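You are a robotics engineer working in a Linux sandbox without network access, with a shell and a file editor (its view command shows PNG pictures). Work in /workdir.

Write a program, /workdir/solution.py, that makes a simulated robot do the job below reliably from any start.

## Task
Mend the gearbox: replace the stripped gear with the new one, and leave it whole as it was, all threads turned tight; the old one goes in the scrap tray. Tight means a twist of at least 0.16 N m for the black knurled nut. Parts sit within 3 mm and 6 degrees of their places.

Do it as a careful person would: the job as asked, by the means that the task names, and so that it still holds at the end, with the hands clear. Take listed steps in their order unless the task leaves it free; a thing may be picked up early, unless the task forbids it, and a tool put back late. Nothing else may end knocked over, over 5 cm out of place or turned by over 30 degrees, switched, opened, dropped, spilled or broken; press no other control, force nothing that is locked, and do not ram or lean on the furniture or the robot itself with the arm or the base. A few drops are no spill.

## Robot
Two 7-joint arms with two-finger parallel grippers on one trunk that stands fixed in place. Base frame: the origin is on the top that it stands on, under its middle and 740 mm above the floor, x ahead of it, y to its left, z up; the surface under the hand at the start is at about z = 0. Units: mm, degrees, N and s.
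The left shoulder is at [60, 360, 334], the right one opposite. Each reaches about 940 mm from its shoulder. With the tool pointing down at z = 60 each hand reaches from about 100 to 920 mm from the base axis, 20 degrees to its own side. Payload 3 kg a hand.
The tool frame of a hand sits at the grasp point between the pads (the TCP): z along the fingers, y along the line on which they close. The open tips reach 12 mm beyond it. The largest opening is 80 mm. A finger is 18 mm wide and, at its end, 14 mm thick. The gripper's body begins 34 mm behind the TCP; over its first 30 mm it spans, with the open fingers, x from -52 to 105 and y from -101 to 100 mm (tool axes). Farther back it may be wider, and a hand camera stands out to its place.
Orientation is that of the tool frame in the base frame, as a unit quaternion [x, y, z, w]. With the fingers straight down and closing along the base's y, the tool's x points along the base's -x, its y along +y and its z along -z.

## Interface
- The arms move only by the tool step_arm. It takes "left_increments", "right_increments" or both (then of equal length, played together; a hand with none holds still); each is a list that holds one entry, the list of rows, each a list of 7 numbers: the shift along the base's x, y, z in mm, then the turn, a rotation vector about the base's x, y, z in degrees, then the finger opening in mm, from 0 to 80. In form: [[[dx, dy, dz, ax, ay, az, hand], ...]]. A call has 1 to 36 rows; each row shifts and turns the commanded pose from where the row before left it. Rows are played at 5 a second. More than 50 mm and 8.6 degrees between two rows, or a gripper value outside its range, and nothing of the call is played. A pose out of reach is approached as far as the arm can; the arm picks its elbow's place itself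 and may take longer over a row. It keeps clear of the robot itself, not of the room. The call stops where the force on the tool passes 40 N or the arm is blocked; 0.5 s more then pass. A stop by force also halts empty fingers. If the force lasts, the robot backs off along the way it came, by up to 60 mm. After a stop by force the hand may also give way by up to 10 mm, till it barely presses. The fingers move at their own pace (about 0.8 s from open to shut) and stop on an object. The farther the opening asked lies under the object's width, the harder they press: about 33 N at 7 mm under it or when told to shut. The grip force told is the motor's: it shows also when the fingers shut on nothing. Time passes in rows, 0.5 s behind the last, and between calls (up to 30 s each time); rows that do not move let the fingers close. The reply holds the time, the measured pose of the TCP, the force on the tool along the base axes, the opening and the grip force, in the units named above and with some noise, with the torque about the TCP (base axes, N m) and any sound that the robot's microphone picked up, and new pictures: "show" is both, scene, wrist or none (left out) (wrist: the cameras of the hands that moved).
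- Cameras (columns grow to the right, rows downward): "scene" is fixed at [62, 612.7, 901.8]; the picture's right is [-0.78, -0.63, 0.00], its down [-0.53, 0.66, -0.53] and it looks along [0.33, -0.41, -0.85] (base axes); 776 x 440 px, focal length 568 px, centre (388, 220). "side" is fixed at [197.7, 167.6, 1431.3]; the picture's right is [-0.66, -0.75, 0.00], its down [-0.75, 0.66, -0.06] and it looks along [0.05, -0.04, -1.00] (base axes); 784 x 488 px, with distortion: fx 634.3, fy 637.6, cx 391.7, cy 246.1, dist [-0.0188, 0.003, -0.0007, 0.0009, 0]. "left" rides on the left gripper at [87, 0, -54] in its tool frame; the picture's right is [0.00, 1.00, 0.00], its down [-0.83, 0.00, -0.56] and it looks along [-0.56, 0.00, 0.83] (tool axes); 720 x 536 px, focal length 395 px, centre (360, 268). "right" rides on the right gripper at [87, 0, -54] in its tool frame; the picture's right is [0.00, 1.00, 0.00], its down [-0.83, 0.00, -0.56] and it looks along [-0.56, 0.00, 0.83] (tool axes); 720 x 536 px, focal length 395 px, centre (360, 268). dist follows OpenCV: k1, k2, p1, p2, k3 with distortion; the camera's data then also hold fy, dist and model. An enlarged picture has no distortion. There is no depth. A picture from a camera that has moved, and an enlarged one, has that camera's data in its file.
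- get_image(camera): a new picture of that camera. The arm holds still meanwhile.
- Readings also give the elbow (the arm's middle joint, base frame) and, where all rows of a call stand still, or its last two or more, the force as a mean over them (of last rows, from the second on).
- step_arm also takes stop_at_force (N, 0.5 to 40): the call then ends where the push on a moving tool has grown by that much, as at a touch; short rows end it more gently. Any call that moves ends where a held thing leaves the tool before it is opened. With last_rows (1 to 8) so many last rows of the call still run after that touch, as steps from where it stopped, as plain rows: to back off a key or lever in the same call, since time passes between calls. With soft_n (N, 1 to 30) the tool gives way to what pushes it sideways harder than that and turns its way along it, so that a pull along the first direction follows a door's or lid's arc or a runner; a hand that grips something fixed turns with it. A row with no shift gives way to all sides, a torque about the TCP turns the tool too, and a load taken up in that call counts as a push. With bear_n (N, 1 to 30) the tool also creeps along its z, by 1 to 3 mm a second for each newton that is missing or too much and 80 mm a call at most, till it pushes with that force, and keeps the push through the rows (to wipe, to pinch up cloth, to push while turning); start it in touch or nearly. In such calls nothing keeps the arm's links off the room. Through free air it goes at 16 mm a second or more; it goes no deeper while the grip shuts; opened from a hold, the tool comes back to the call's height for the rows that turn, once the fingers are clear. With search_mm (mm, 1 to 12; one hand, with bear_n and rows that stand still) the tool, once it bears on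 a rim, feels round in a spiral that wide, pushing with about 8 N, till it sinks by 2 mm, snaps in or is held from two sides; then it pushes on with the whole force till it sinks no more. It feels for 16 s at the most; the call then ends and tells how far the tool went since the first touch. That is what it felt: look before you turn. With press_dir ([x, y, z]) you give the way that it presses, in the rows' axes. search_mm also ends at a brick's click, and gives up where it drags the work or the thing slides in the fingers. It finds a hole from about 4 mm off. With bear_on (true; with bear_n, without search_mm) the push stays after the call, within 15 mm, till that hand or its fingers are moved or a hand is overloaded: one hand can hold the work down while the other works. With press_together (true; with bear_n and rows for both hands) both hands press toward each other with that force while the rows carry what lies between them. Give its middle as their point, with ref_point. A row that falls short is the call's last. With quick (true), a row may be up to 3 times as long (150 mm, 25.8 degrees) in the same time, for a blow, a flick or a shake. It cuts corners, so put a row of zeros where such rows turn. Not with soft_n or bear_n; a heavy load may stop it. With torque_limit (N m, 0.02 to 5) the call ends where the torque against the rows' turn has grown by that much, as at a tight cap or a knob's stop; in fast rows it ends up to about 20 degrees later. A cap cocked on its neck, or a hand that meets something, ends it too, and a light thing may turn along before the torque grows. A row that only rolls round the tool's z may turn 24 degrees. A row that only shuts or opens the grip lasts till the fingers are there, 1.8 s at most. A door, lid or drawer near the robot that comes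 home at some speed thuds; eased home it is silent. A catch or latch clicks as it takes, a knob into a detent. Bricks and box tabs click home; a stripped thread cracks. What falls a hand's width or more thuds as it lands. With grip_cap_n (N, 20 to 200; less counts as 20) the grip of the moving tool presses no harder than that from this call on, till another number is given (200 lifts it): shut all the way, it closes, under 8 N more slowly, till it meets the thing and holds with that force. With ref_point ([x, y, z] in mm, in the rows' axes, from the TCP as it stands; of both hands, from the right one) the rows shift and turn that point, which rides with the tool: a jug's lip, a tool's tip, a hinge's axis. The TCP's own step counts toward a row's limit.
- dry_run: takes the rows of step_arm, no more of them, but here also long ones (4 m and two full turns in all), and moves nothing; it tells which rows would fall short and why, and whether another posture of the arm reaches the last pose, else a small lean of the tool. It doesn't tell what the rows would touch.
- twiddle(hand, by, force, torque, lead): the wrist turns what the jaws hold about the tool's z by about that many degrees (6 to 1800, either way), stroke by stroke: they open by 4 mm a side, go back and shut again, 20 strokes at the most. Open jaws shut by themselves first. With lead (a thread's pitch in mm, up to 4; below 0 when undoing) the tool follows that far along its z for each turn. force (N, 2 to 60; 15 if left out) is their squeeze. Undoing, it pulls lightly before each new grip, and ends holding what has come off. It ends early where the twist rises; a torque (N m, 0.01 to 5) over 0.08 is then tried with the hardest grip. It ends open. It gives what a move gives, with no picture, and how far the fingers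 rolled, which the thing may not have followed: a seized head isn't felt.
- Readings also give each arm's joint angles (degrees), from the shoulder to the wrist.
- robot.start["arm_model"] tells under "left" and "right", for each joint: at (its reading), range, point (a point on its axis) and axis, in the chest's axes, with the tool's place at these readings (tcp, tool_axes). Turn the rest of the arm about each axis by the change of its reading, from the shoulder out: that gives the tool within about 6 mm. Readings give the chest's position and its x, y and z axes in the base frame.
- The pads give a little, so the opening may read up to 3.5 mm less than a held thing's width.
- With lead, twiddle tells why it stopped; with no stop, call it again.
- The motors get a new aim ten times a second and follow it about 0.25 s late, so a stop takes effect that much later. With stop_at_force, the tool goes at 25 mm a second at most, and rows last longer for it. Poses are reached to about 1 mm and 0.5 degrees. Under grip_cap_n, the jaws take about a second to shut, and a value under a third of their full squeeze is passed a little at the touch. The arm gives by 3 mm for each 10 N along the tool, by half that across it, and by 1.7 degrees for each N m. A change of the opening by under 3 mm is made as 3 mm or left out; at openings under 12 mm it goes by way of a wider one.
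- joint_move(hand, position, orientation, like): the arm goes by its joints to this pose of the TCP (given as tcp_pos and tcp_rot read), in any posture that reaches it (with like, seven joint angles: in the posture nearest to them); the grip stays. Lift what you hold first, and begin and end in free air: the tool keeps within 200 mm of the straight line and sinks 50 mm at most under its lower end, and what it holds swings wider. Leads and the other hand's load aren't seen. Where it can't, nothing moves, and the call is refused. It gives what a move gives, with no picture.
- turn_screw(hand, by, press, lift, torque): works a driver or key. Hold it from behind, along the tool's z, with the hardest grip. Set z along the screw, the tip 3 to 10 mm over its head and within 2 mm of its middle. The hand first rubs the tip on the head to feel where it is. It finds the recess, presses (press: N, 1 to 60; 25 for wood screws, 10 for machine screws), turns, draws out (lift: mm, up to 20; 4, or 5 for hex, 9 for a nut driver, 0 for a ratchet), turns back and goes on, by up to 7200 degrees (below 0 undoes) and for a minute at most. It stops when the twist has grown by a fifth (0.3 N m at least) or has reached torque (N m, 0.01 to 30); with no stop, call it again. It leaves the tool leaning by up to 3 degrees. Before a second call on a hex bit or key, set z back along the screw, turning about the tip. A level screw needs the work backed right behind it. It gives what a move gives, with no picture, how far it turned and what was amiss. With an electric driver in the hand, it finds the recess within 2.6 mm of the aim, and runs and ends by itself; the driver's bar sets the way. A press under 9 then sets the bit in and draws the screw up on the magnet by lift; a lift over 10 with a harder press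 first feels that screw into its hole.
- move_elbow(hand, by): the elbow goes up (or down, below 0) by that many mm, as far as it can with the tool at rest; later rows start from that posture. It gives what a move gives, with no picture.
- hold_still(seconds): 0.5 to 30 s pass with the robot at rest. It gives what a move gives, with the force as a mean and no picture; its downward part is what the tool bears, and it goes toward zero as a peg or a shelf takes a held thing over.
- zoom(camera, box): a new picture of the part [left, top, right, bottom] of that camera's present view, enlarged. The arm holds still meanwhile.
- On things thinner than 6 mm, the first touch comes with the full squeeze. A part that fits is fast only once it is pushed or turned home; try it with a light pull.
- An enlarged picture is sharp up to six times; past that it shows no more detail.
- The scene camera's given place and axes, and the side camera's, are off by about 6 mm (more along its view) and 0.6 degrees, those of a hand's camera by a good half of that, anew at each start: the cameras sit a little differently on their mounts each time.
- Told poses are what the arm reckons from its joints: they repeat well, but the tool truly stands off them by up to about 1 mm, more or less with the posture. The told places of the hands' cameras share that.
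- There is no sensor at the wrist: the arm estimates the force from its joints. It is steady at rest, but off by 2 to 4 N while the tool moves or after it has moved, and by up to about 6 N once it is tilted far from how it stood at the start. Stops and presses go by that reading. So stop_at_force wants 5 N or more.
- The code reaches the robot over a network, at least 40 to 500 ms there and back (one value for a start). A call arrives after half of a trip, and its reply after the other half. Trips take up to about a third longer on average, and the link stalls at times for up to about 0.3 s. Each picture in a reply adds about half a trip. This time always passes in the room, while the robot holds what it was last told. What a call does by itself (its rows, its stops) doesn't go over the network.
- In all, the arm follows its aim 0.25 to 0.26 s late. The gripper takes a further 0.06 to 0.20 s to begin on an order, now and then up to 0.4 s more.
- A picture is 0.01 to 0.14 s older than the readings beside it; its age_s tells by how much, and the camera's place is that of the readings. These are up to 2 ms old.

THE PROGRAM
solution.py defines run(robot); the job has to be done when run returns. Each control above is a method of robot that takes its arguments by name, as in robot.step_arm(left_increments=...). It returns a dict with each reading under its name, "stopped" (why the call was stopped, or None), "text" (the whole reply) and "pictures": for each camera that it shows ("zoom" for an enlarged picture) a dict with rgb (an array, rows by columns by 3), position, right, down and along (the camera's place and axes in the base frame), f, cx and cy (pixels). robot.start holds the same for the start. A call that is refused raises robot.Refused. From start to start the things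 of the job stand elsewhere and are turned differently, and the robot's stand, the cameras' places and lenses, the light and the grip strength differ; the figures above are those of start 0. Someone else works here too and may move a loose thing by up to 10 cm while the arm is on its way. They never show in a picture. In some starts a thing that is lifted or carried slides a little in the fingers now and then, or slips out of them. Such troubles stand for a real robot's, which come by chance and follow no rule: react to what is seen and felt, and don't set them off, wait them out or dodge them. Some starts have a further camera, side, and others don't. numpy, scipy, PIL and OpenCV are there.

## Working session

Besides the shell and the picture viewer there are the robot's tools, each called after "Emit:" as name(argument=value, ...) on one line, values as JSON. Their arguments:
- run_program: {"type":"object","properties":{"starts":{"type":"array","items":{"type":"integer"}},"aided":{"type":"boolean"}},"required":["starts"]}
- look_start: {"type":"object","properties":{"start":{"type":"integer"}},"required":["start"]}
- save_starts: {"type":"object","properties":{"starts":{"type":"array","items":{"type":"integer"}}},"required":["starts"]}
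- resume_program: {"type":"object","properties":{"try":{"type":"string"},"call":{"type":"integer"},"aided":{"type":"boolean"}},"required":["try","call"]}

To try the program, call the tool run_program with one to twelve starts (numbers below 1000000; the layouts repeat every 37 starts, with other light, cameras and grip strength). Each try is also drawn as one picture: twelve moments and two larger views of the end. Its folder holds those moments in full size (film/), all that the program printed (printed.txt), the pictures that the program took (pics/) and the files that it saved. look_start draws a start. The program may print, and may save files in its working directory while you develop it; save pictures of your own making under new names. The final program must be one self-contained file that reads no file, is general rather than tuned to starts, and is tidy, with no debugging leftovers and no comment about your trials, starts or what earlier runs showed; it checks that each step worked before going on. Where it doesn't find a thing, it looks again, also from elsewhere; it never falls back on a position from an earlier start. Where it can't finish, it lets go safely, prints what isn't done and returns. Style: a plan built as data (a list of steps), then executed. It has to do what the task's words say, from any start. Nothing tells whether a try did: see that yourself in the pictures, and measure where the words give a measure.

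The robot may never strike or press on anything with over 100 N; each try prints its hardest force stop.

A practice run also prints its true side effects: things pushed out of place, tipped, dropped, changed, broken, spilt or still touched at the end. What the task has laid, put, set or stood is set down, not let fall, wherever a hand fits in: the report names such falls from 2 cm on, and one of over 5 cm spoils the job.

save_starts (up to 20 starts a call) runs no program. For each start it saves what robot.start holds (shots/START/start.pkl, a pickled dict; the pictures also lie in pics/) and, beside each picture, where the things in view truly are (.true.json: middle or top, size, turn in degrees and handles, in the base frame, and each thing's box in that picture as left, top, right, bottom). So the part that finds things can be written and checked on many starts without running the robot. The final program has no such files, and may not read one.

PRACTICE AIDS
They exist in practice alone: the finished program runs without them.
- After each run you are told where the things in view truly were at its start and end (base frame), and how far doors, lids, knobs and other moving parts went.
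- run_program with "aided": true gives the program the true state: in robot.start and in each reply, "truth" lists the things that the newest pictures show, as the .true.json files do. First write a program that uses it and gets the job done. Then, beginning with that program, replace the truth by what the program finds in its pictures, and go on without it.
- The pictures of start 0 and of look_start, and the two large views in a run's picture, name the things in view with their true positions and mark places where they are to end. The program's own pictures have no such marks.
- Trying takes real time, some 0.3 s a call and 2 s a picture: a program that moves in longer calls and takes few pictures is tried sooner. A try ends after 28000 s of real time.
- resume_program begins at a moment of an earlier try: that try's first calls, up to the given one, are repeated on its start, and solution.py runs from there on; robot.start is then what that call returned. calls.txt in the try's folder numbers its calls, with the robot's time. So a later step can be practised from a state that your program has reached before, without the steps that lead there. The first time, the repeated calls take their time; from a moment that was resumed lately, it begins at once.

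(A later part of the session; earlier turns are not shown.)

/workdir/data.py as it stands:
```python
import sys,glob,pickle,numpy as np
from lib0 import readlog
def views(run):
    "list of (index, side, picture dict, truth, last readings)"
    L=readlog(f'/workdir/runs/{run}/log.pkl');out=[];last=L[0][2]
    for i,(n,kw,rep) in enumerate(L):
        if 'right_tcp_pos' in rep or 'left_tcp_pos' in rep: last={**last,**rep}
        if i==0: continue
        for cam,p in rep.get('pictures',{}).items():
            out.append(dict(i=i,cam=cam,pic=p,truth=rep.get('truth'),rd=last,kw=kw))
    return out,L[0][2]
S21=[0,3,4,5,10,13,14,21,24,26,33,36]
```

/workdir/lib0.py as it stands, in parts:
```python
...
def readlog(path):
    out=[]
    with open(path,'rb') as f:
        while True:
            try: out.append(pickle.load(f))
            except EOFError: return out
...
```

Emit:
run_program(starts=[132,133,134,135,136,137,138,139,140,141,142,143], aided=true)

```text
start 132: the program ran to its end; ended at 966 s after 520 calls; force stops 0; side effects: none; picture: runs/038_start132/film.png
truly, at the start (base frame, mm): gearbox frame middle [304.0, 106.0, 72.0], turned -88.0 degrees; blue gear middle [302.0, 151.0, 85.0], turned -88.0 degrees; new gear middle [302.0, 297.0, 21.0], turned -81.0 degrees; green gear middle [304.0, 91.0, 103.0], turned -88.0 degrees; yellow output gear middle [305.0, 61.0, 119.0], turned -88.0 degrees; clear gear cover middle [304.0, 106.0, 120.0], turned -88.0 degrees; black knurled nut middle [301.0, 189.0, 132.0], turned -88.0 degrees; black knurled nut middle [307.0, 23.0, 132.0], turned -88.0 degrees; stripped gear middle [303.0, 121.0, 94.0], turned -88.0 degrees; scrap top [407.0, -229.0, 16.0], turned -91.0 degrees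; gearbox repair leaflet middle [609.0, 75.0, 133.0], turned -89.0 degrees; teal t-shirt middle [322.0, 577.0, 45.0], its own corners (two of the hem, then the upper outer ends) [[333.0, 572.0, 55.0], [339.0, 662.0, 1.0], [343.0, 594.0, 1.0], [203.0, 616.0, 1.0]], the middle of its top edge [288.0, 593.0, 4.0], 13% lying open; scrap tray middle [407.0, -229.0, 25.0], turned -91.0 degrees; gearbox repair kit board middle [347.0, 66.0, 6.0], turned -91.0 degrees
truly, at the end (base frame, mm): gearbox frame middle [302.0, 106.0, 72.0], turned -89.0 degrees; blue gear middle [302.0, 151.0, 85.0], turned -88.0 degrees; new gear middle [302.0, 121.0, 94.0], turned 127.0 degrees; green gear middle [303.0, 91.0, 103.0], turned -88.0 degrees; yellow output gear middle [304.0, 61.0, 119.0], turned -112.0 degrees; clear gear cover middle [303.0, 106.0, 120.0], turned -89.0 degrees; black knurled nut middle [300.0, 189.0, 132.0], turned 68.0 degrees; black knurled nut middle [305.0, 23.0, 132.0], turned 158.0 degrees; stripped gear middle [406.0, -230.0, 25.0], turned -135.0 degrees; scrap top [407.0, -229.0, 16.0], turned -91.0 degrees; teal t-shirt middle [322.0, 577.0, 45.0], its own corners (two of the hem, then the upper outer ends) [[333.0, 572.0, 55.0], [339.0, 662.0, 1.0], [343.0, 594.0, 1.0], [203.0, 616.0, 1.0]], the middle of its top edge [288.0, 593.0, 4.0], 13% lying open
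The gearbox is mended and the stripped gear is in the tray.
real 2287 s

start 133: the program ran to its end; ended at 1198 s after 582 calls; force stops 0; side effects: none; picture: runs/038_start133/film.png
truly, at the start (base frame, mm): gearbox frame middle [315.0, 12.0, 72.0], turned -94.0 degrees; blue gear middle [318.0, 57.0, 85.0], turned -94.0 degrees; new gear middle [254.0, 323.0, 21.0], turned -31.0 degrees; green gear middle [314.0, -3.0, 103.0], turned -94.0 degrees; yellow output gear middle [311.0, -33.0, 119.0], turned -94.0 degrees; clear gear cover middle [315.0, 12.0, 120.0], turned -94.0 degrees; black knurled nut middle [321.0, 94.0, 132.0], turned -94.0 degrees; black knurled nut middle [308.0, -71.0, 132.0], turned -94.0 degrees; stripped gear middle [316.0, 27.0, 94.0], turned -94.0 degrees; scrap top [408.0, -187.0, 16.0], turned -89.0 degrees; gearbox repair leaflet middle [620.0, 61.0, 133.0], turned -90.0 degrees
truly, at the end (base frame, mm): gearbox frame middle [312.0, 10.0, 72.0], turned -96.0 degrees; blue gear middle [316.0, 55.0, 85.0], turned -95.0 degrees; new gear middle [313.0, 25.0, 94.0], turned -95.0 degrees; green gear middle [310.0, -5.0, 103.0], turned 157.0 degrees; yellow output gear middle [308.0, -34.0, 119.0], turned -96.0 degrees; clear gear cover middle [312.0, 11.0, 120.0], turned -95.0 degrees; black knurled nut middle [320.0, 93.0, 132.0], turned 169.0 degrees; black knurled nut middle [304.0, -72.0, 132.0], turned 80.0 degrees; stripped gear middle [408.0, -186.0, 25.0], turned -134.0 degrees; scrap top [408.0, -186.0, 16.0], turned -89.0 degrees; teal t-shirt middle [323.0, 577.0, 45.0], its own corners (two of the hem, then the upper outer ends) [[333.0, 571.0, 55.0], [339.0, 662.0, 1.0], [344.0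, 593.0, 1.0], [203.0, 615.0, 1.0]], the middle of its top edge [288.0, 593.0, 4.0], 13% lying open
The gearbox is mended and the stripped gear is in the tray.
real 2938 s

start 134: the program ran to its end; ended at 499 s after 239 calls; force stops 0; side effects: none; picture: runs/038_start134/film.png
truly, at the start (base frame, mm): gearbox frame middle [348.0, 86.0, 72.0], turned -82.0 degrees; blue gear middle [343.0, 130.0, 85.0], turned -82.0 degrees; new gear middle [240.0, 51.0, 21.0], turned -82.0 degrees; green gear middle [350.0, 71.0, 103.0], turned -82.0 degrees; yellow output gear middle [354.0, 41.0, 119.0], turned -82.0 degrees; clear gear cover middle [348.0, 86.0, 120.0], turned -82.0 degrees; black knurled nut middle [338.0, 168.0, 132.0], turned -82.0 degrees; black knurled nut middle [359.0, 3.0, 132.0], turned -82.0 degrees; stripped gear middle [347.0, 101.0, 94.0], turned -82.0 degrees; scrap top [417.0, -234.0, 16.0], turned -90.0 degrees; gearbox repair leaflet middle [613.0, 136.0, 133.0], turned -92.0 degrees; scrap tray middle [417.0, -234.0, 25.0], turned -90.0 degrees
truly, at the end (base frame, mm): gearbox frame middle [348.0, 85.0, 72.0], turned -83.0 degrees; blue gear middle [342.0, 130.0, 85.0], turned -83.0 degrees; new gear middle [307.0, -97.0, 21.0], turned -57.0 degrees; green gear middle [460.0, -61.0, 21.0], turned 179.0 degrees; yellow output gear middle [245.0, 17.0, 27.0], turned -166.0 degrees; clear gear cover middle [374.0, 293.0, 16.0], turned -46.0 degrees; black knurled nut middle [243.0, -63.0, 20.0], turned -136.0 degrees; black knurled nut middle [403.0, -92.0, 20.0], turned 180.0 degrees; stripped gear middle [292.0, 266.0, 21.0], turned 73.0 degrees; scrap top [417.0, -234.0, 16.0], turned -90.0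 degrees; teal t-shirt middle [323.0, 577.0, 45.0], its own corners (two of the hem, then the upper outer ends) [[333.0, 571.0, 55.0], [339.0, 662.0, 1.0], [344.0, 593.0, 1.0], [203.0, 615.0, 1.0]], the middle of its top edge [288.0, 593.0, 4.0], 13% lying open
231 t467 free_spot: there is no room for the stripped gear
231 t467 free_spot: there is no room for the stripped gear
231 t467 free_spot: there is no room for the stripped gear
231 t467 free_spot: there is no room for the stripped gear
231 t467 free_spot: there is no room for the stripped gear
231 t467 free_spot: there is no room for the stripped gear
Stopped: there is no room for the stripped gear. Not done: discard the stripped gear; fit the new gear; fit the green gear; fit the yellow gear; fit the cover; fit the nut at the motor's end; tighten the nut at the motor's end; fit the nut at the output end; tighten the nut at the output end; inspect.
real 1351 s

start 135: the program ran to its end; ended at 1151 s after 606 calls; force stops 0; side effects: none; picture: runs/038_start135/film.png
truly, at the start (base frame, mm): gearbox frame middle [339.0, -102.0, 72.0], turned -137.0 degrees; blue gear middle [372.0, -71.0, 85.0], turned -137.0 degrees; new gear middle [225.0, 227.0, 21.0], turned -13.0 degrees; green gear middle [328.0, -112.0, 103.0], turned -137.0 degrees; yellow output gear middle [306.0, -132.0, 119.0], turned -137.0 degrees; clear gear cover middle [339.0, -102.0, 120.0], turned -137.0 degrees; black knurled nut middle [400.0, -45.0, 132.0], turned -137.0 degrees; black knurled nut middle [278.0, -158.0, 132.0], turned -137.0 degrees; stripped gear middle [350.0, -91.0, 94.0], turned -137.0 degrees; scrap top [405.0, -296.0, 16.0], turned -90.0 degrees; gearbox repair leaflet middle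 [603.0, 1.0, 133.0], turned -88.0 degrees; scrap tray middle [405.0, -296.0, 25.0], turned -90.0 degrees; yellow cloth middle [310.0, -448.0, 20.0], its own corners [[201.0, -410.0, 1.0], [306.0, -462.0, 1.0], [354.0, -529.0, 1.0], [317.0, -385.0, 1.0]], 20% lying open; gearbox repair kit board middle [342.0, -1.0, 6.0], turned -90.0 degrees
truly, at the end (base frame, mm): gearbox frame middle [338.0, -100.0, 72.0], turned -138.0 degrees; blue gear middle [371.0, -70.0, 85.0], turned -138.0 degrees; new gear middle [349.0, -90.0, 94.0], turned -174.0 degrees; green gear middle [327.0, -110.0, 103.0], turned 150.0 degrees; yellow output gear middle [305.0, -130.0, 119.0], turned 162.0 degrees; clear gear cover middle [338.0, -100.0, 120.0], turned -138.0 degrees; black knurled nut middle [400.0, -45.0, 132.0], turned 36.0 degrees; black knurled nut middle [276.0, -156.0, 132.0], turned 34.0 degrees; stripped gear middle [406.0, -294.0, 25.0], turned -134.0 degrees; scrap top [405.0, -296.0, 16.0], turned -90.0 degrees; teal t-shirt middle [322.0, 527.0, 45.0], its own corners (two of the hem, then the upper outer ends) [[333.0, 522.0, 55.0], [339.0, 612.0, 1.0], [343.0, 544.0, 1.0], [203.0, 566.0, 1.0]], the middle of its top edge [288.0, 543.0, 4.0], 13% lying open
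281 t582 close_on: the fingers missed the green gear
317 t637 set_down: stopped in row 3 (left hand): the held thing left the tool; the comman
The gearbox is mended and the stripped gear is in the tray.
real 2542 s

start 136: the program ran to its end; ended at 1203 s after 550 calls; force stops 0; side effects: none; picture: runs/038_start136/film.png
truly, at the start (base frame, mm): gearbox frame middle [349.0, 78.0, 72.0], turned -82.0 degrees; blue gear middle [343.0, 123.0, 85.0], turned -82.0 degrees; new gear middle [233.0, 207.0, 21.0], turned -23.0 degrees; green gear middle [351.0, 63.0, 103.0], turned -82.0 degrees; yellow output gear middle [355.0, 34.0, 119.0], turned -82.0 degrees; clear gear cover middle [349.0, 78.0, 120.0], turned -82.0 degrees; black knurled nut middle [338.0, 160.0, 132.0], turned -82.0 degrees; black knurled nut middle [360.0, -4.0, 132.0], turned -82.0 degrees; stripped gear middle [347.0, 93.0, 94.0], turned -82.0 degrees; scrap top [387.0, -178.0, 16.0], turned -88.0 degrees; gearbox repair leaflet middle [600.0, 140.0, 133.0], turned -93.0 degrees; scrap tray middle [387.0, -178.0, 25.0], turned -88.0 degrees
truly, at the end (base frame, mm): gearbox frame middle [349.0, 76.0, 72.0], turned -83.0 degrees; blue gear middle [344.0, 120.0, 85.0], turned -83.0 degrees; new gear middle [347.0, 91.0, 94.0], turned -11.0 degrees; green gear middle [351.0, 61.0, 103.0], turned -119.0 degrees; yellow output gear middle [355.0, 31.0, 119.0], turned -83.0 degrees; clear gear cover middle [349.0, 76.0, 120.0], turned -83.0 degrees; black knurled nut middle [339.0, 158.0, 132.0], turned 92.0 degrees; black knurled nut middle [359.0, -7.0, 132.0], turned 89.0 degrees; stripped gear middle [388.0, -178.0, 25.0], turned -133.0 degrees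; scrap top [388.0, -178.0, 16.0], turned -88.0 degrees; teal t-shirt middle [323.0, 627.0, 45.0], its own corners (two of the hem, then the upper outer ends) [[333.0, 621.0, 55.0], [339.0, 712.0, 1.0], [344.0, 643.0, 1.0], [203.0, 665.0, 1.0]], the middle of its top edge [288.0, 643.0, 4.0], 13% lying open
233 t550 take: stopped in row 5 (right hand): the held thing left the tool; the comma
321 t730 take: stopped in row 5 (right hand): the held thing left the tool; the comma
The gearbox is mended and the stripped gear is in the tray.
real 2789 s

start 137: the program ran to its end; ended at 1168 s after 465 calls; force stops 0; side effects: none; picture: runs/038_start137/film.png
truly, at the start (base frame, mm): gearbox frame middle [309.0, -59.0, 72.0], turned -73.0 degrees; blue gear middle [296.0, -16.0, 85.0], turned -73.0 degrees; new gear middle [236.0, 209.0, 21.0], turned -15.0 degrees; green gear middle [314.0, -73.0, 103.0], turned -73.0 degrees; yellow output gear middle [322.0, -102.0, 119.0], turned -73.0 degrees; clear gear cover middle [309.0, -59.0, 120.0], turned -73.0 degrees; black knurled nut middle [285.0, 21.0, 132.0], turned -73.0 degrees; black knurled nut middle [333.0, -138.0, 132.0], turned -73.0 degrees; stripped gear middle [305.0, -44.0, 94.0], turned -73.0 degrees; scrap top [392.0, -349.0, 16.0], turned -91.0 degrees; gearbox repair leaflet middle [616.0, -63.0, 133.0], turned -91.0 degrees; scrap tray middle [392.0, -349.0, 25.0], turned -91.0 degrees
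truly, at the end (base frame, mm): gearbox frame middle [309.0, -58.0, 72.0], turned -73.0 degrees; blue gear middle [297.0, -15.0, 85.0], turned -73.0 degrees; new gear middle [286.0, 126.0, 21.0], turned 81.0 degrees; green gear middle [445.0, -162.0, 21.0], turned 15.0 degrees; yellow output gear middle [334.0, -234.0, 27.0], turned 120.0 degrees; clear gear cover middle [382.0, 134.0, 16.0], turned -75.0 degrees; black knurled nut middle [438.0, 230.0, 20.0], turned -30.0 degrees; black knurled nut middle [423.0, -234.0, 20.0], turned -30.0 degrees; stripped gear middle [382.0, 279.0, 21.0], turned -75.0 degrees; scrap top [392.0, -349.0, 16.0], turned -91.0 degrees; teal t-shirt middle [323.0, 426.0, 43.0], its own corners (two of the hem, then the upper outer ends) [[333.0, 421.0, 54.0], [339.0, 512.0, 1.0], [344.0, 443.0, 1.0], [203.0, 465.0, 1.0]], the middle of its top edge [287.0, 444.0, 5.0], 13% lying open
266 t650 take_upright: the stripped gear can't be taken upright
305 t752 take_upright: the stripped gear can't be taken upright
344 t855 take_upright: the stripped gear can't be taken upright
383 t958 take_upright: the stripped gear can't be taken upright
423 t1061 take_upright: the stripped gear can't be taken upright
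463 t1163 take_upright: the stripped gear can't be taken upright
Stopped: the stripped gear can't be taken upright. Not done: discard the stripped gear; fit the new gear; fit the green gear; fit the yellow gear; fit the cover; fit the nut at the motor's end; tighten the nut at the motor's end; fit the nut at the output end; tighten the nut at the output end; inspect.
real 6004 s

start 138: the program ran to its end; ended at 1305 s after 588 calls; force stops 0; side effects: none; picture: runs/038_start138/film.png
truly, at the start (base frame, mm): gearbox frame middle [338.0, 50.0, 72.0], turned -114.0 degrees; blue gear middle [356.0, 91.0, 85.0], turned -114.0 degrees; new gear middle [228.0, 249.0, 21.0], turned 149.0 degrees; green gear middle [332.0, 36.0, 103.0], turned -114.0 degrees; yellow output gear middle [319.0, 9.0, 119.0], turned -114.0 degrees; clear gear cover middle [338.0, 50.0, 120.0], turned -114.0 degrees; black knurled nut middle [371.0, 126.0, 132.0], turned -114.0 degrees; black knurled nut middle [304.0, -26.0, 132.0], turned -114.0 degrees; stripped gear middle [344.0, 64.0, 94.0], turned -114.0 degrees; scrap top [400.0, -197.0, 16.0], turned -89.0 degrees; gearbox repair leaflet middle [601.0, 74.0, 133.0], turned -90.0 degrees; scrap tray middle [400.0, -197.0, 25.0], turned -89.0 degrees; yellow cloth middle [310.0, -348.0, 20.0], its own corners [[200.0, -310.0, 1.0], [305.0, -362.0, 1.0], [354.0, -429.0, 1.0], [317.0, -285.0, 1.0]], 20% lying open
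truly, at the end (base frame, mm): gearbox frame middle [337.0, 49.0, 72.0], turned -115.0 degrees; blue gear middle [355.0, 90.0, 85.0], turned -114.0 degrees; new gear middle [343.0, 63.0, 94.0], turned 66.0 degrees; green gear middle [331.0, 36.0, 103.0], turned -114.0 degrees; yellow output gear middle [318.0, 8.0, 119.0], turned -102.0 degrees; clear gear cover middle [337.0, 49.0, 120.0], turned -114.0 degrees; black knurled nut middle [371.0, 125.0, 132.0], turned 60.0 degrees; black knurled nut middle [302.0, -26.0, 132.0], turned 42.0 degrees; stripped gear middle [398.0, -196.0, 25.0], turned -135.0 degrees; scrap top [400.0, -196.0, 16.0], turned -89.0 degrees; teal t-shirt middle [323.0, 627.0, 45.0], its own corners (two of the hem, then the upper outer ends) [[333.0, 621.0, 55.0], [339.0, 712.0, 1.0], [344.0, 643.0, 1.0], [203.0, 665.0, 1.0]], the middle of its top edge [288.0, 643.0, 4.0], 13% lying open
280 t659 fit: the new gear slid in the fingers
385 t888 fit: the nut at the motor's end slid in the fingers
The gearbox is mended and the stripped gear is in the tray.
real 2991 s

start 139: the program ran to its end; ended at 1066 s after 544 calls; force stops 0; side effects: none; picture: runs/038_start139/film.png
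truly, at the start (base frame, mm): gearbox frame middle [344.0, -14.0, 72.0], turned -131.0 degrees; blue gear middle [374.0, 20.0, 85.0], turned -131.0 degrees; new gear middle [237.0, 275.0, 21.0], turned 168.0 degrees; green gear middle [334.0, -25.0, 103.0], turned -131.0 degrees; yellow output gear middle [315.0, -48.0, 119.0], turned -131.0 degrees; clear gear cover middle [344.0, -14.0, 120.0], turned -131.0 degrees; black knurled nut middle [399.0, 49.0, 132.0], turned -131.0 degrees; black knurled nut middle [290.0, -77.0, 132.0], turned -131.0 degrees; stripped gear middle [354.0, -3.0, 94.0], turned -131.0 degrees; scrap top [396.0, -272.0, 16.0], turned -90.0 degrees; gearbox repair leaflet middle [604.0, 9.0, 133.0], turned -87.0 degrees; scrap tray middle [396.0, -272.0, 25.0], turned -90.0 degrees; gearbox repair kit board middle [329.0, 22.0, 6.0], turned -90.0 degrees
truly, at the end (base frame, mm): gearbox frame middle [343.0, -13.0, 72.0], turned -132.0 degrees; blue gear middle [373.0, 20.0, 85.0], turned -132.0 degrees; new gear middle [353.0, -2.0, 94.0], turned 48.0 degrees; green gear middle [334.0, -24.0, 103.0], turned -132.0 degrees; yellow output gear middle [314.0, -47.0, 119.0], turned -131.0 degrees; clear gear cover middle [343.0, -13.0, 120.0], turned -132.0 degrees; black knurled nut middle [398.0, 49.0, 132.0], turned 38.0 degrees; black knurled nut middle [288.0, -75.0, 132.0], turned 66.0 degrees; stripped gear middle [396.0, -271.0, 25.0], turned -136.0 degrees; scrap top [396.0, -273.0, 16.0], turned -90.0 degrees; teal t-shirt middle [323.0, 527.0, 45.0], its own corners (two of the hem, then the upper outer ends) [[333.0, 521.0, 55.0], [339.0, 612.0, 1.0], [344.0, 543.0, 1.0], [203.0, 565.0, 1.0]], the middle of its top edge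 [288.0, 543.0, 4.0], 13% lying open
The gearbox is mended and the stripped gear is in the tray.
real 2576 s

start 140: the program ran to its end; ended at 1119 s after 563 calls; force stops 0; side effects: none; picture: runs/038_start140/film.png
truly, at the start (base frame, mm): gearbox frame middle [324.0, 31.0, 72.0], turned -109.0 degrees; blue gear middle [338.0, 74.0, 85.0], turned -109.0 degrees; new gear middle [283.0, 337.0, 21.0], turned -98.0 degrees; green gear middle [319.0, 17.0, 103.0], turned -109.0 degrees; yellow output gear middle [310.0, -11.0, 119.0], turned -109.0 degrees; clear gear cover middle [324.0, 31.0, 120.0], turned -109.0 degrees; black knurled nut middle [351.0, 110.0, 132.0], turned -109.0 degrees; black knurled nut middle [297.0, -47.0, 132.0], turned -109.0 degrees; stripped gear middle [329.0, 45.0, 94.0], turned -109.0 degrees; scrap top [397.0, -246.0, 16.0], turned -90.0 degrees; gearbox repair leaflet middle [603.0, 8.0, 133.0], turned -90.0 degrees; scrap tray middle [397.0, -246.0, 25.0], turned -90.0 degrees; teal t-shirt middle [323.0, 527.0, 45.0], its own corners (two of the hem, then the upper outer ends) [[333.0, 521.0, 55.0], [339.0, 612.0, 1.0], [344.0, 543.0, 1.0], [203.0, 565.0, 1.0]], the middle of its top edge [288.0, 543.0, 4.0], 13% lying open; gearbox repair kit board middle [334.0, 49.0, 6.0], turned -90.0 degrees
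truly, at the end (base frame, mm): gearbox frame middle [324.0, 29.0, 72.0], turned -110.0 degrees; blue gear middle [340.0, 71.0, 85.0], turned -109.0 degrees; new gear middle [330.0, 43.0, 94.0], turned -146.0 degrees; green gear middle [320.0, 15.0, 103.0], turned 71.0 degrees; yellow output gear middle [310.0, -13.0, 119.0], turned -110.0 degrees; clear gear cover middle [325.0, 29.0, 120.0], turned -110.0 degrees; black knurled nut middle [352.0, 107.0, 132.0], turned 61.0 degrees; black knurled nut middle [297.0, -49.0, 132.0], turned 44.0 degrees; stripped gear middle [400.0, -247.0, 25.0], turned -135.0 degrees; scrap top [398.0, -246.0, 16.0], turned -90.0 degrees; teal t-shirt middle [323.0, 527.0, 45.0], its own corners (two of the hem, then the upper outer ends) [[333.0, 521.0, 55.0], [339.0, 612.0, 1.0], [344.0, 543.0, 1.0], [203.0, 565.0, 1.0]], the middle of its top edge [288.0, 543.0, 4.0], 13% lying open
The gearbox is mended and the stripped gear is in the tray.
real 2724 s

start 141: the program ran to its end; ended at 1104 s after 576 calls; force stops 0; side effects: none; picture: runs/038_start141/film.png
truly, at the start (base frame, mm): gearbox frame middle [411.0, 37.0, 72.0], turned -87.0 degrees; blue gear middle [409.0, 82.0, 85.0], turned -87.0 degrees; new gear middle [223.0, 185.0, 21.0], turned 30.0 degrees; green gear middle [412.0, 22.0, 103.0], turned -87.0 degrees; yellow output gear middle [413.0, -8.0, 119.0], turned -87.0 degrees; clear gear cover middle [411.0, 37.0, 120.0], turned -87.0 degrees; black knurled nut middle [407.0, 119.0, 132.0], turned -87.0 degrees; black knurled nut middle [416.0, -46.0, 132.0], turned -87.0 degrees; stripped gear middle [410.0, 52.0, 94.0], turned -87.0 degrees; scrap top [412.0, -165.0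, 16.0], turned -90.0 degrees; gearbox repair leaflet middle [615.0, 161.0, 133.0], turned -91.0 degrees; scrap tray middle [412.0, -165.0, 25.0], turned -90.0 degrees; gearbox repair kit board middle [347.0, 130.0, 6.0], turned -90.0 degrees; yellow cloth middle [310.0, -348.0, 20.0], its own corners [[200.0, -310.0, 1.0], [305.0, -362.0, 1.0], [354.0, -429.0, 1.0], [317.0, -285.0, 1.0]], 20% lying open
truly, at the end (base frame, mm): gearbox frame middle [410.0, 35.0, 72.0], turned -87.0 degrees; blue gear middle [408.0, 80.0, 85.0], turned -87.0 degrees; new gear middle [409.0, 50.0, 94.0], turned -16.0 degrees; green gear middle [410.0, 20.0, 103.0], turned -159.0 degrees; yellow output gear middle [412.0, -9.0, 119.0], turned -87.0 degrees; clear gear cover middle [410.0, 35.0, 120.0], turned -87.0 degrees; black knurled nut middle [405.0, 118.0, 132.0], turned 168.0 degrees; black knurled nut middle [414.0, -47.0, 132.0], turned -101.0 degrees; stripped gear middle [413.0, -166.0, 25.0], turned -135.0 degrees; scrap top [413.0, -165.0, 16.0], turned -90.0 degrees; teal t-shirt middle [323.0, 627.0, 45.0], its own corners (two of the hem, then the upper outer ends) [[333.0, 621.0, 55.0], [339.0, 712.0, 1.0], [344.0, 643.0, 1.0], [203.0, 665.0, 1.0]], the middle of its top edge [288.0, 643.0, 4.0], 13% lying open
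301 t616 fit: the cover slid in the fingers
311 t634 take: stopped in row 4 (right hand): the held thing left the tool; the comma
334 t682 fit: the cover slid in the fingers
342 t697 take: stopped in row 6 (right hand): the held thing left the tool; the comma
The gearbox is mended and the stripped gear is in the tray.
real 2505 s

start 142: the program ran to its end; ended at 1231 s after 553 calls; force stops 0; side effects: none; picture: runs/038_start142/film.png
truly, at the start (base frame, mm): gearbox frame middle [306.0, -22.0, 72.0], turned -78.0 degrees; blue gear middle [296.0, 22.0, 85.0], turned -78.0 degrees; new gear middle [228.0, 211.0, 21.0], turned -167.0 degrees; green gear middle [309.0, -37.0, 103.0], turned -78.0 degrees; yellow output gear middle [315.0, -66.0, 119.0], turned -78.0 degrees; clear gear cover middle [306.0, -22.0, 120.0], turned -78.0 degrees; black knurled nut middle [288.0, 59.0, 132.0], turned -78.0 degrees; black knurled nut middle [323.0, -103.0, 132.0], turned -78.0 degrees; stripped gear middle [302.0, -8.0, 94.0], turned -78.0 degrees; scrap top [388.0, -337.0, 16.0], turned -91.0 degrees; gearbox repair leaflet middle [590.0, -78.0, 133.0], turned -90.0 degrees; scrap tray middle [388.0, -337.0, 25.0], turned -91.0 degrees
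truly, at the end (base frame, mm): gearbox frame middle [308.0, -17.0, 72.0], turned -82.0 degrees; blue gear middle [301.0, 27.0, 85.0], turned -82.0 degrees; new gear middle [306.0, -2.0, 94.0], turned -10.0 degrees; green gear middle [310.0, -32.0, 103.0], turned -117.0 degrees; yellow output gear middle [314.0, -62.0, 119.0], turned -81.0 degrees; clear gear cover middle [307.0, -17.0, 120.0], turned -82.0 degrees; black knurled nut middle [296.0, 65.0, 132.0], turned -168.0 degrees; black knurled nut middle [320.0, -99.0, 132.0], turned 171.0 degrees; stripped gear middle [388.0, -337.0, 25.0], turned -135.0 degrees; scrap top [389.0, -337.0, 16.0], turned -91.0 degrees; teal t-shirt middle [323.0, 427.0, 45.0], its own corners (two of the hem, then the upper outer ends) [[333.0, 421.0, 55.0], [339.0, 512.0, 1.0], [344.0, 443.0, 1.0], [203.0, 465.0, 1.0]], the middle of its top edge [288.0, 443.0, 4.0], 13% lying open
The gearbox is mended and the stripped gear is in the tray.
real 2978 s

start 143: the program ran to its end; ended at 1141 s after 541 calls; force stops 0; side effects: none; picture: runs/038_start143/film.png
truly, at the start (base frame, mm): gearbox frame middle [362.0, 139.0, 72.0], turned -100.0 degrees; blue gear middle [370.0, 184.0, 85.0], turned -100.0 degrees; new gear middle [230.0, 182.0, 21.0], turned -65.0 degrees; green gear middle [360.0, 125.0, 103.0], turned -100.0 degrees; yellow output gear middle [354.0, 95.0, 119.0], turned -100.0 degrees; clear gear cover middle [362.0, 139.0, 120.0], turned -100.0 degrees; black knurled nut middle [377.0, 221.0, 132.0], turned -100.0 degrees; black knurled nut middle [348.0, 58.0, 132.0], turned -100.0 degrees; stripped gear middle [365.0, 154.0, 94.0], turned -100.0 degrees; scrap top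 [378.0, -184.0, 16.0], turned -91.0 degrees; gearbox repair leaflet middle [605.0, 168.0, 133.0], turned -91.0 degrees; teal t-shirt middle [323.0, 627.0, 45.0], its own corners (two of the hem, then the upper outer ends) [[333.0, 621.0, 55.0], [339.0, 712.0, 1.0], [344.0, 643.0, 1.0], [203.0, 665.0, 1.0]], the middle of its top edge [288.0, 643.0, 4.0], 13% lying open; scrap tray middle [378.0, -184.0, 25.0], turned -91.0 degrees; gearbox repair kit board middle [320.0, 113.0, 6.0], turned -91.0 degrees
truly, at the end (base frame, mm): gearbox frame middle [362.0, 136.0, 72.0], turned -101.0 degrees; blue gear middle [371.0, 180.0, 85.0], turned -101.0 degrees; new gear middle [365.0, 151.0, 94.0], turned 7.0 degrees; green gear middle [360.0, 121.0, 103.0], turned -101.0 degrees; yellow output gear middle [354.0, 92.0, 119.0], turned -101.0 degrees; clear gear cover middle [363.0, 136.0, 120.0], turned -101.0 degrees; black knurled nut middle [378.0, 218.0, 132.0], turned 131.0 degrees; black knurled nut middle [347.0, 55.0, 132.0], turned 173.0 degrees; stripped gear middle [379.0, -184.0, 25.0], turned -137.0 degrees; scrap top [378.0, -184.0, 16.0], turned -91.0 degrees; teal t-shirt middle [323.0, 627.0, 45.0], its own corners (two of the hem, then the upper outer ends) [[333.0, 621.0, 55.0], [339.0, 712.0, 1.0], [344.0, 643.0, 1.0], [203.0, 665.0, 1.0]], the middle of its top edge [288.0, 643.0, 4.0], 13% lying open
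321 t708 close_on: the fingers missed the nut at the motor's end
The gearbox is mended and the stripped gear is in the tray.
real 2619 s
```

```bash
cd /workdir; awk '$1>=205' runs/038_start134/trace.txt | grep -v " \. " | cut -c1-200 | head -60; echo ------; awk '$1>=215 && $1<=270' runs/038_start137/trace.txt | grep -v " \. " | cut -c1-200 | head -80
```

```text
 207  415.2     sight_gearbox [348.1  86.4   0.  277.3] 8 3 -> [348.   86.2   0.  277.3]
 207  415.2    look_at_gearbox  -> ..
 207  415.2    close_on green gear [349.9  71.3  94.  277.3] <right y97 p0 h13/0>
 212  424.5     sight green gear [350.5  71.9  94.1 277.3] True -> (0.36, [349.4  72.3  94.1 277.9])
 212  424.5    draw_off green gear
 213  428.1    draw_off  -> True
 214  429.2   free_spot right
 214  429.2   free_spot  -> ([459.7 -60.8  12. ], -1.50)
 214  429.2   set_down [459.7 -60.8  12. ] -1.50
 218  444.0    release 
 220  447.1  discard stripped gear
 220  447.1   take_upright stripped gear left
 220  447.1    take stripped gear
 220  447.1     look_at_gearbox 
 224  451.8      sight_gearbox [348.   86.2   0.  277.3] 8 3 -> [348.1  86.2   0.  277.3]
 224  451.8     look_at_gearbox  -> ..
 224  451.8     close_on stripped gear [346.2 101.1  85.  277.3] <right y97 p0 h13/0>
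 229  461.5      sight stripped gear [346.3 101.6  84.8 277.3] True -> (0.27, [345.4 101.8  84.8 277.1])
 229  461.5     draw_off stripped gear
 230  465.7     draw_off  -> True
 231  466.8    free_spot left
 231  466.8     TROUBLE in free_spot : there is no room for the stripped gear
 231  466.8  recover 
 231  466.8  discard stripped gear
 231  466.8   take_upright stripped gear left
 231  466.8    take stripped gear
 231  466.8    free_spot left
 231  466.8     TROUBLE in free_spot : there is no room for the stripped gear
 231  466.8  recover 
 231  466.8  discard stripped gear
 231  466.8   take_upright stripped gear left
 231  466.8    take stripped gear
 231  466.8    free_spot left
 231  466.8     TROUBLE in free_spot : there is no room for the stripped gear
 231  466.8  recover 
 231  466.8  discard stripped gear
 231  466.8   take_upright stripped gear left
 231  466.8    take stripped gear
 231  466.8    free_spot left
 231  466.8     TROUBLE in free_spot : there is no room for the stripped gear
 231  466.8  recover 
 231  466.8  discard stripped gear
 231  466.8   take_upright stripped gear left
 231  466.8    take stripped gear
 231  466.8    free_spot left
 231  466.8     TROUBLE in free_spot : there is no room for the stripped gear
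 231  466.8  recover 
 231  466.8  discard stripped gear
 231  466.8   take_upright stripped gear left
 231  466.8    take stripped gear
 231  466.8    free_spot left
 231  466.8     TROUBLE in free_spot : there is no room for the stripped gear
 231  466.8  withdraw 
 231  466.8   recover 
 231  466.8   free_spot right
 231  466.8   free_spot  -> ([292.1 263.6  12. ], 253.50)
 231  466.8   set_down [292.1 263.6  12. ] 253.50
 235  490.2    release 
------
 215  515.0     sight green gear [314.4 -72.6  94.1 286.8] True -> (0.32, [314.9 -73.1  94.1 286.5])
 215  515.0    draw_off green gear
 216  519.4    draw_off  -> True
 217  520.9   free_spot left
 217  520.9   free_spot  -> ([ 446. -162.   12.], 15.00)
 217  520.9   set_down [ 446. -162.   12.] 15.00
 221  536.5    release 
 223  540.2  discard stripped gear
 223  540.2   take_upright stripped gear right
 223  540.2    take stripped gear
 223  540.2     look_at_gearbox 
 227  546.0      sight_gearbox [310.2 -58.8   0.  286.8] 8 3 -> [309.9 -58.7   0.  286.8]
 227  546.0     look_at_gearbox  -> ..
 227  546.0     close_on stripped gear [305.6 -44.3  85.  286.8] <left y-73 p0 h13/0>
 232  557.5      sight stripped gear [305.7 -44.   85.5 286.8] True -> (0.24, [306.  -44.1  85.5 286.5])
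 232  557.5     draw_off stripped gear
 233  562.4     draw_off  -> True
 234  563.8    free_spot right
 234  563.8    free_spot  -> ([382. 278.  12.], -75.00)
 234  563.8    set_down [382. 278.  12.] -75.00
 238  579.5     release 
 240  583.2    take stripped gear
 240  583.2     find stripped gear
 240  583.2      choose_grasp stripped gear
 240  583.2      choose_grasp  -> <left y-75 p0 h13/0>
 242  584.5      make_out stripped gear [382.4 278.5  12. ]
 242  584.5       glimpse stripped gear [382.4 278.5  12. ] 14 None -> (0.81, [384.4 280.5  12.    0. ])
 242  584.5       sight stripped gear [384.4 280.5  12.    0. ] -> (0.64, [382.8 279.4  12.   33.1])
 242  584.5      make_out  -> [382.8 279.4  12.   33.1]
 242  584.5      choose_grasp stripped gear <left y-75 p0 h13/0>
 242  584.5      choose_grasp  -> <left y-75 p0 h13/0>
 242  584.5     find  -> <left y-75 p0 h13/0>
 242  584.5     close_on stripped gear [382.8 279.4  12.   33.1] <left y-75 p0 h13/0>
 247  597.8      sight stripped gear [382.9 279.7  12.2  33.1] True -> (0.41, [383.3 279.   12.2  32.8])
 248  600.6    free_spot right
 248  600.6    free_spot  -> ([382. 278.  12.], -75.00)
 248  600.6    set_down [382. 278.  12.] -75.00
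 251  613.0     release 
 253  616.9    take stripped gear
 253  616.9     find stripped gear
 253  616.9      choose_grasp stripped gear
 253  616.9      choose_grasp  -> <left y-75 p0 h13/0>
 255  618.2      make_out stripped gear [382.9 277.8  12. ]
 255  618.2       glimpse stripped gear [382.9 277.8  12. ] 14 None -> (0.82, [384.9 277.8  12.    0. ])
 255  618.2       sight stripped gear [384.9 277.8  12.    0. ] -> (0.67, [383.4 277.8  12.   33.1])
 255  618.2      make_out  -> [383.4 277.8  12.   33.1]
 255  618.2      choose_grasp stripped gear <left y-75 p0 h13/0>
 255  618.2      choose_grasp  -> <left y-75 p0 h13/0>
 255  618.2     find  -> <left y-75 p0 h13/0>
 255  618.2     close_on stripped gear [383.4 277.8  12.   33.1] <left y-75 p0 h13/0>
 260  631.6      sight stripped gear [383.5 278.6  12.   33.1] True -> (0.42, [383.9 278.   12.   32.9])
 261  634.7    free_spot right
 261  634.7    free_spot  -> ([382. 278.  12.], -75.00)
 261  634.7    set_down [382. 278.  12.] -75.00
 264  646.4     release 
 266  650.4    TROUBLE in take_upright : the stripped gear can't be taken upright
 266  650.4  recover 
 266  650.4  discard stripped gear
 266  650.4   take_upright stripped gear right
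 266  650.4    take stripped gear
 266  650.4     find stripped gear
 266  650.4      choose_grasp stripped gear
 266  650.4      choose_grasp  -> <left y-75 p0 h13/0>
 268  651.9      make_out stripped gear [382.8 278.2  12. ]
 268  651.9       glimpse stripped gear [382.8 278.2  12. ] 14 None -> (0.82, [384.8 278.2  12.    0. ])
 268  651.9       sight stripped gear [384.8 278.2  12.    0. ] -> (0.66, [383.4 278.3  12.   33.2])
 268  651.9      make_out  -> [383.4 278.3  12.   33.2]
 268  651.9      choose_grasp stripped gear <left y-75 p0 h13/0>
 268  651.9      choose_grasp  -> <left y-75 p0 h13/0>
 268  651.9     find  -> <left y-75 p0 h13/0>
 268  651.9     close_on stripped gear [383.4 278.3  12.   33.2] <left y-75 p0 h13/0>
```

```bash
cd /workdir && cat t8.py; head -12 runs/038_start134/trace.txt | cut -c1-220; grep -n "REFUSED" runs/038_start13[47]/trace.txt | head; grep -h "take_upright stripped" runs/03*_start*/trace.txt | awk '{print $NF}' | sort | uniq -c; for r in runs/03[0-8]_start*; do n=$(awk '/discard stripped/,/fit new gear/' $r/trace.txt 2>/dev/null | grep -c "free_spot  ->"); [ "$n" != 0 ] && echo $r $n; done; python3 - <<'E'
from data import *
for r in '038_start134','038_start137':
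    L=readlog(f'runs/{r}/log.pkl');s=L[0][2]
    print(s['chest position'],s['arm_model']['left']['point'][0],s['arm_model']['right']['point'][0])
E
```

```text
# offline planning over all layouts
import pickle,time,sys,cv2
from core import *
from t9 import *
from multiprocessing import Pool
np.set_printoptions(precision=0,suppress=True,linewidth=200)
def plan(s):
    J=setup(s);t0=time.time();o=[J.worker.side[0]];im=draw(J)
    try:
        G=J.choose_grasp(NEW_GEAR);p=J.loose[NEW_GEAR]
        o.append('%s h%d p%d y%d c%d'%(G.arm.side[0],G.hold.height,G.pitch,wrap(G.yaw-G.arm.bearing(p)),J.clearance(NEW_GEAR,p[:3],G)))
        if G.hold is not NEW_GEAR.shape.hold or G.arm is not J.worker:
            a=J.arm=G.arm;a.pitch=G.pitch;a.pose=np.r_[p[:3],G.yaw];del J.loose[NEW_GEAR];J.load=NEW_GEAR;J.grasp=G;J.held=np.r_[0,0,0,p[3]-G.yaw]
            f,y=J.free_spot(J.worker);o.append('st%d c%d'%(apart(f,p),J.clearance(NEW_GEAR,f,replace(G,yaw=y))));J.loose[NEW_GEAR]=np.r_[f,y+J.held[3]]
        a=J.arm=J.worker;a.pitch=0
        for part in (OUTPUT_NUT,MOTOR_NUT,COVER,YELLOW_GEAR,GREEN_GEAR):
            a.pose=np.r_[seat_of(part,J.gearbox)[:3],J.heading()];J.load=part;J.grasp=Grasp(a,0.,0.,part.shape.hold);del J.mounted[part];J.held=np.r_[0,0,0,J.gearbox[3]-a.pose[3]-part.shape.hold_phase]
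            f,y=J.free_spot(a);o.append('%d/r%d/c%d'%(apart(f,a.pose),apart(f,a.shoulder),J.clearance(part,f,Grasp(a,y,0.,part.shape.hold))));J.loose[part]=np.r_[f,y+J.held[3]]
        im=draw(J)
        o.append('tray %.0f %.0f |'%(J.tray_spot(OLD_GEAR,a)[0],J.tray_spot(OLD_GEAR,J.other(a))[0]))
        for part in (NEW_GEAR,GREEN_GEAR,YELLOW_GEAR,COVER,MOTOR_NUT,OUTPUT_NUT):
            G=J.choose_grasp(part);o.append('%s%d'%('' if G.arm is a and not G.pitch else '!',J.clearance(part,J.loose[part][:3],G)));del J.loose[part]
    except Trouble as e: o.append(str(e))
    return s,o+['%.1fs'%(time.time()-t0)],im[40:460,80:1040]
with Pool(2) as P: out=P.map(plan,range(37))
for s,o,im in out: print(s,*o)
mont([im for _,_,im in out[:20]],4,'v/m.png',480)
   0    0.0  survey 
   1    2.1   . l join  p [379.6, 599.8, 450.2] F [0.3, -0.7, 0.6] Mz -0.05 op 79.9 [-36 -29  -1 130   0  79 -37]  
   2    4.4   . r join  p [329.6, 49.8, 520.4] F [-0.2, 0.2, -0.7] Mz -0.15 op 79.9 [ 70  -6 -17  97  10  98  54]  
   3    4.4   read_overview 
   3    4.4    glimpse new gear [354. 182.  12.] (200.00, 410.00) -> (0.80, [240.  56.  12.   0.])
   3    4.4   read_overview  -> True
   3    4.4  bring_within_reach new gear
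   3    4.4   choose_grasp new gear
   3    4.4   choose_grasp  -> <right y0 p0 h21.5/0>
   3    4.4   take new gear
   3    4.4    find new gear
   3    4.4     choose_grasp new gear
     21 left
     35 right
runs/031_start101 1
runs/031_start102 1
runs/038_start134 1
runs/038_start137 18
[-0.1, 0.1, 334.0] [60.0, 360.0, 0.0] [60.0, -360.0, 0.0]
[0.1, -0.1, 333.9] [60.0, 360.0, 0.0] [60.0, -360.0, 0.0]
```

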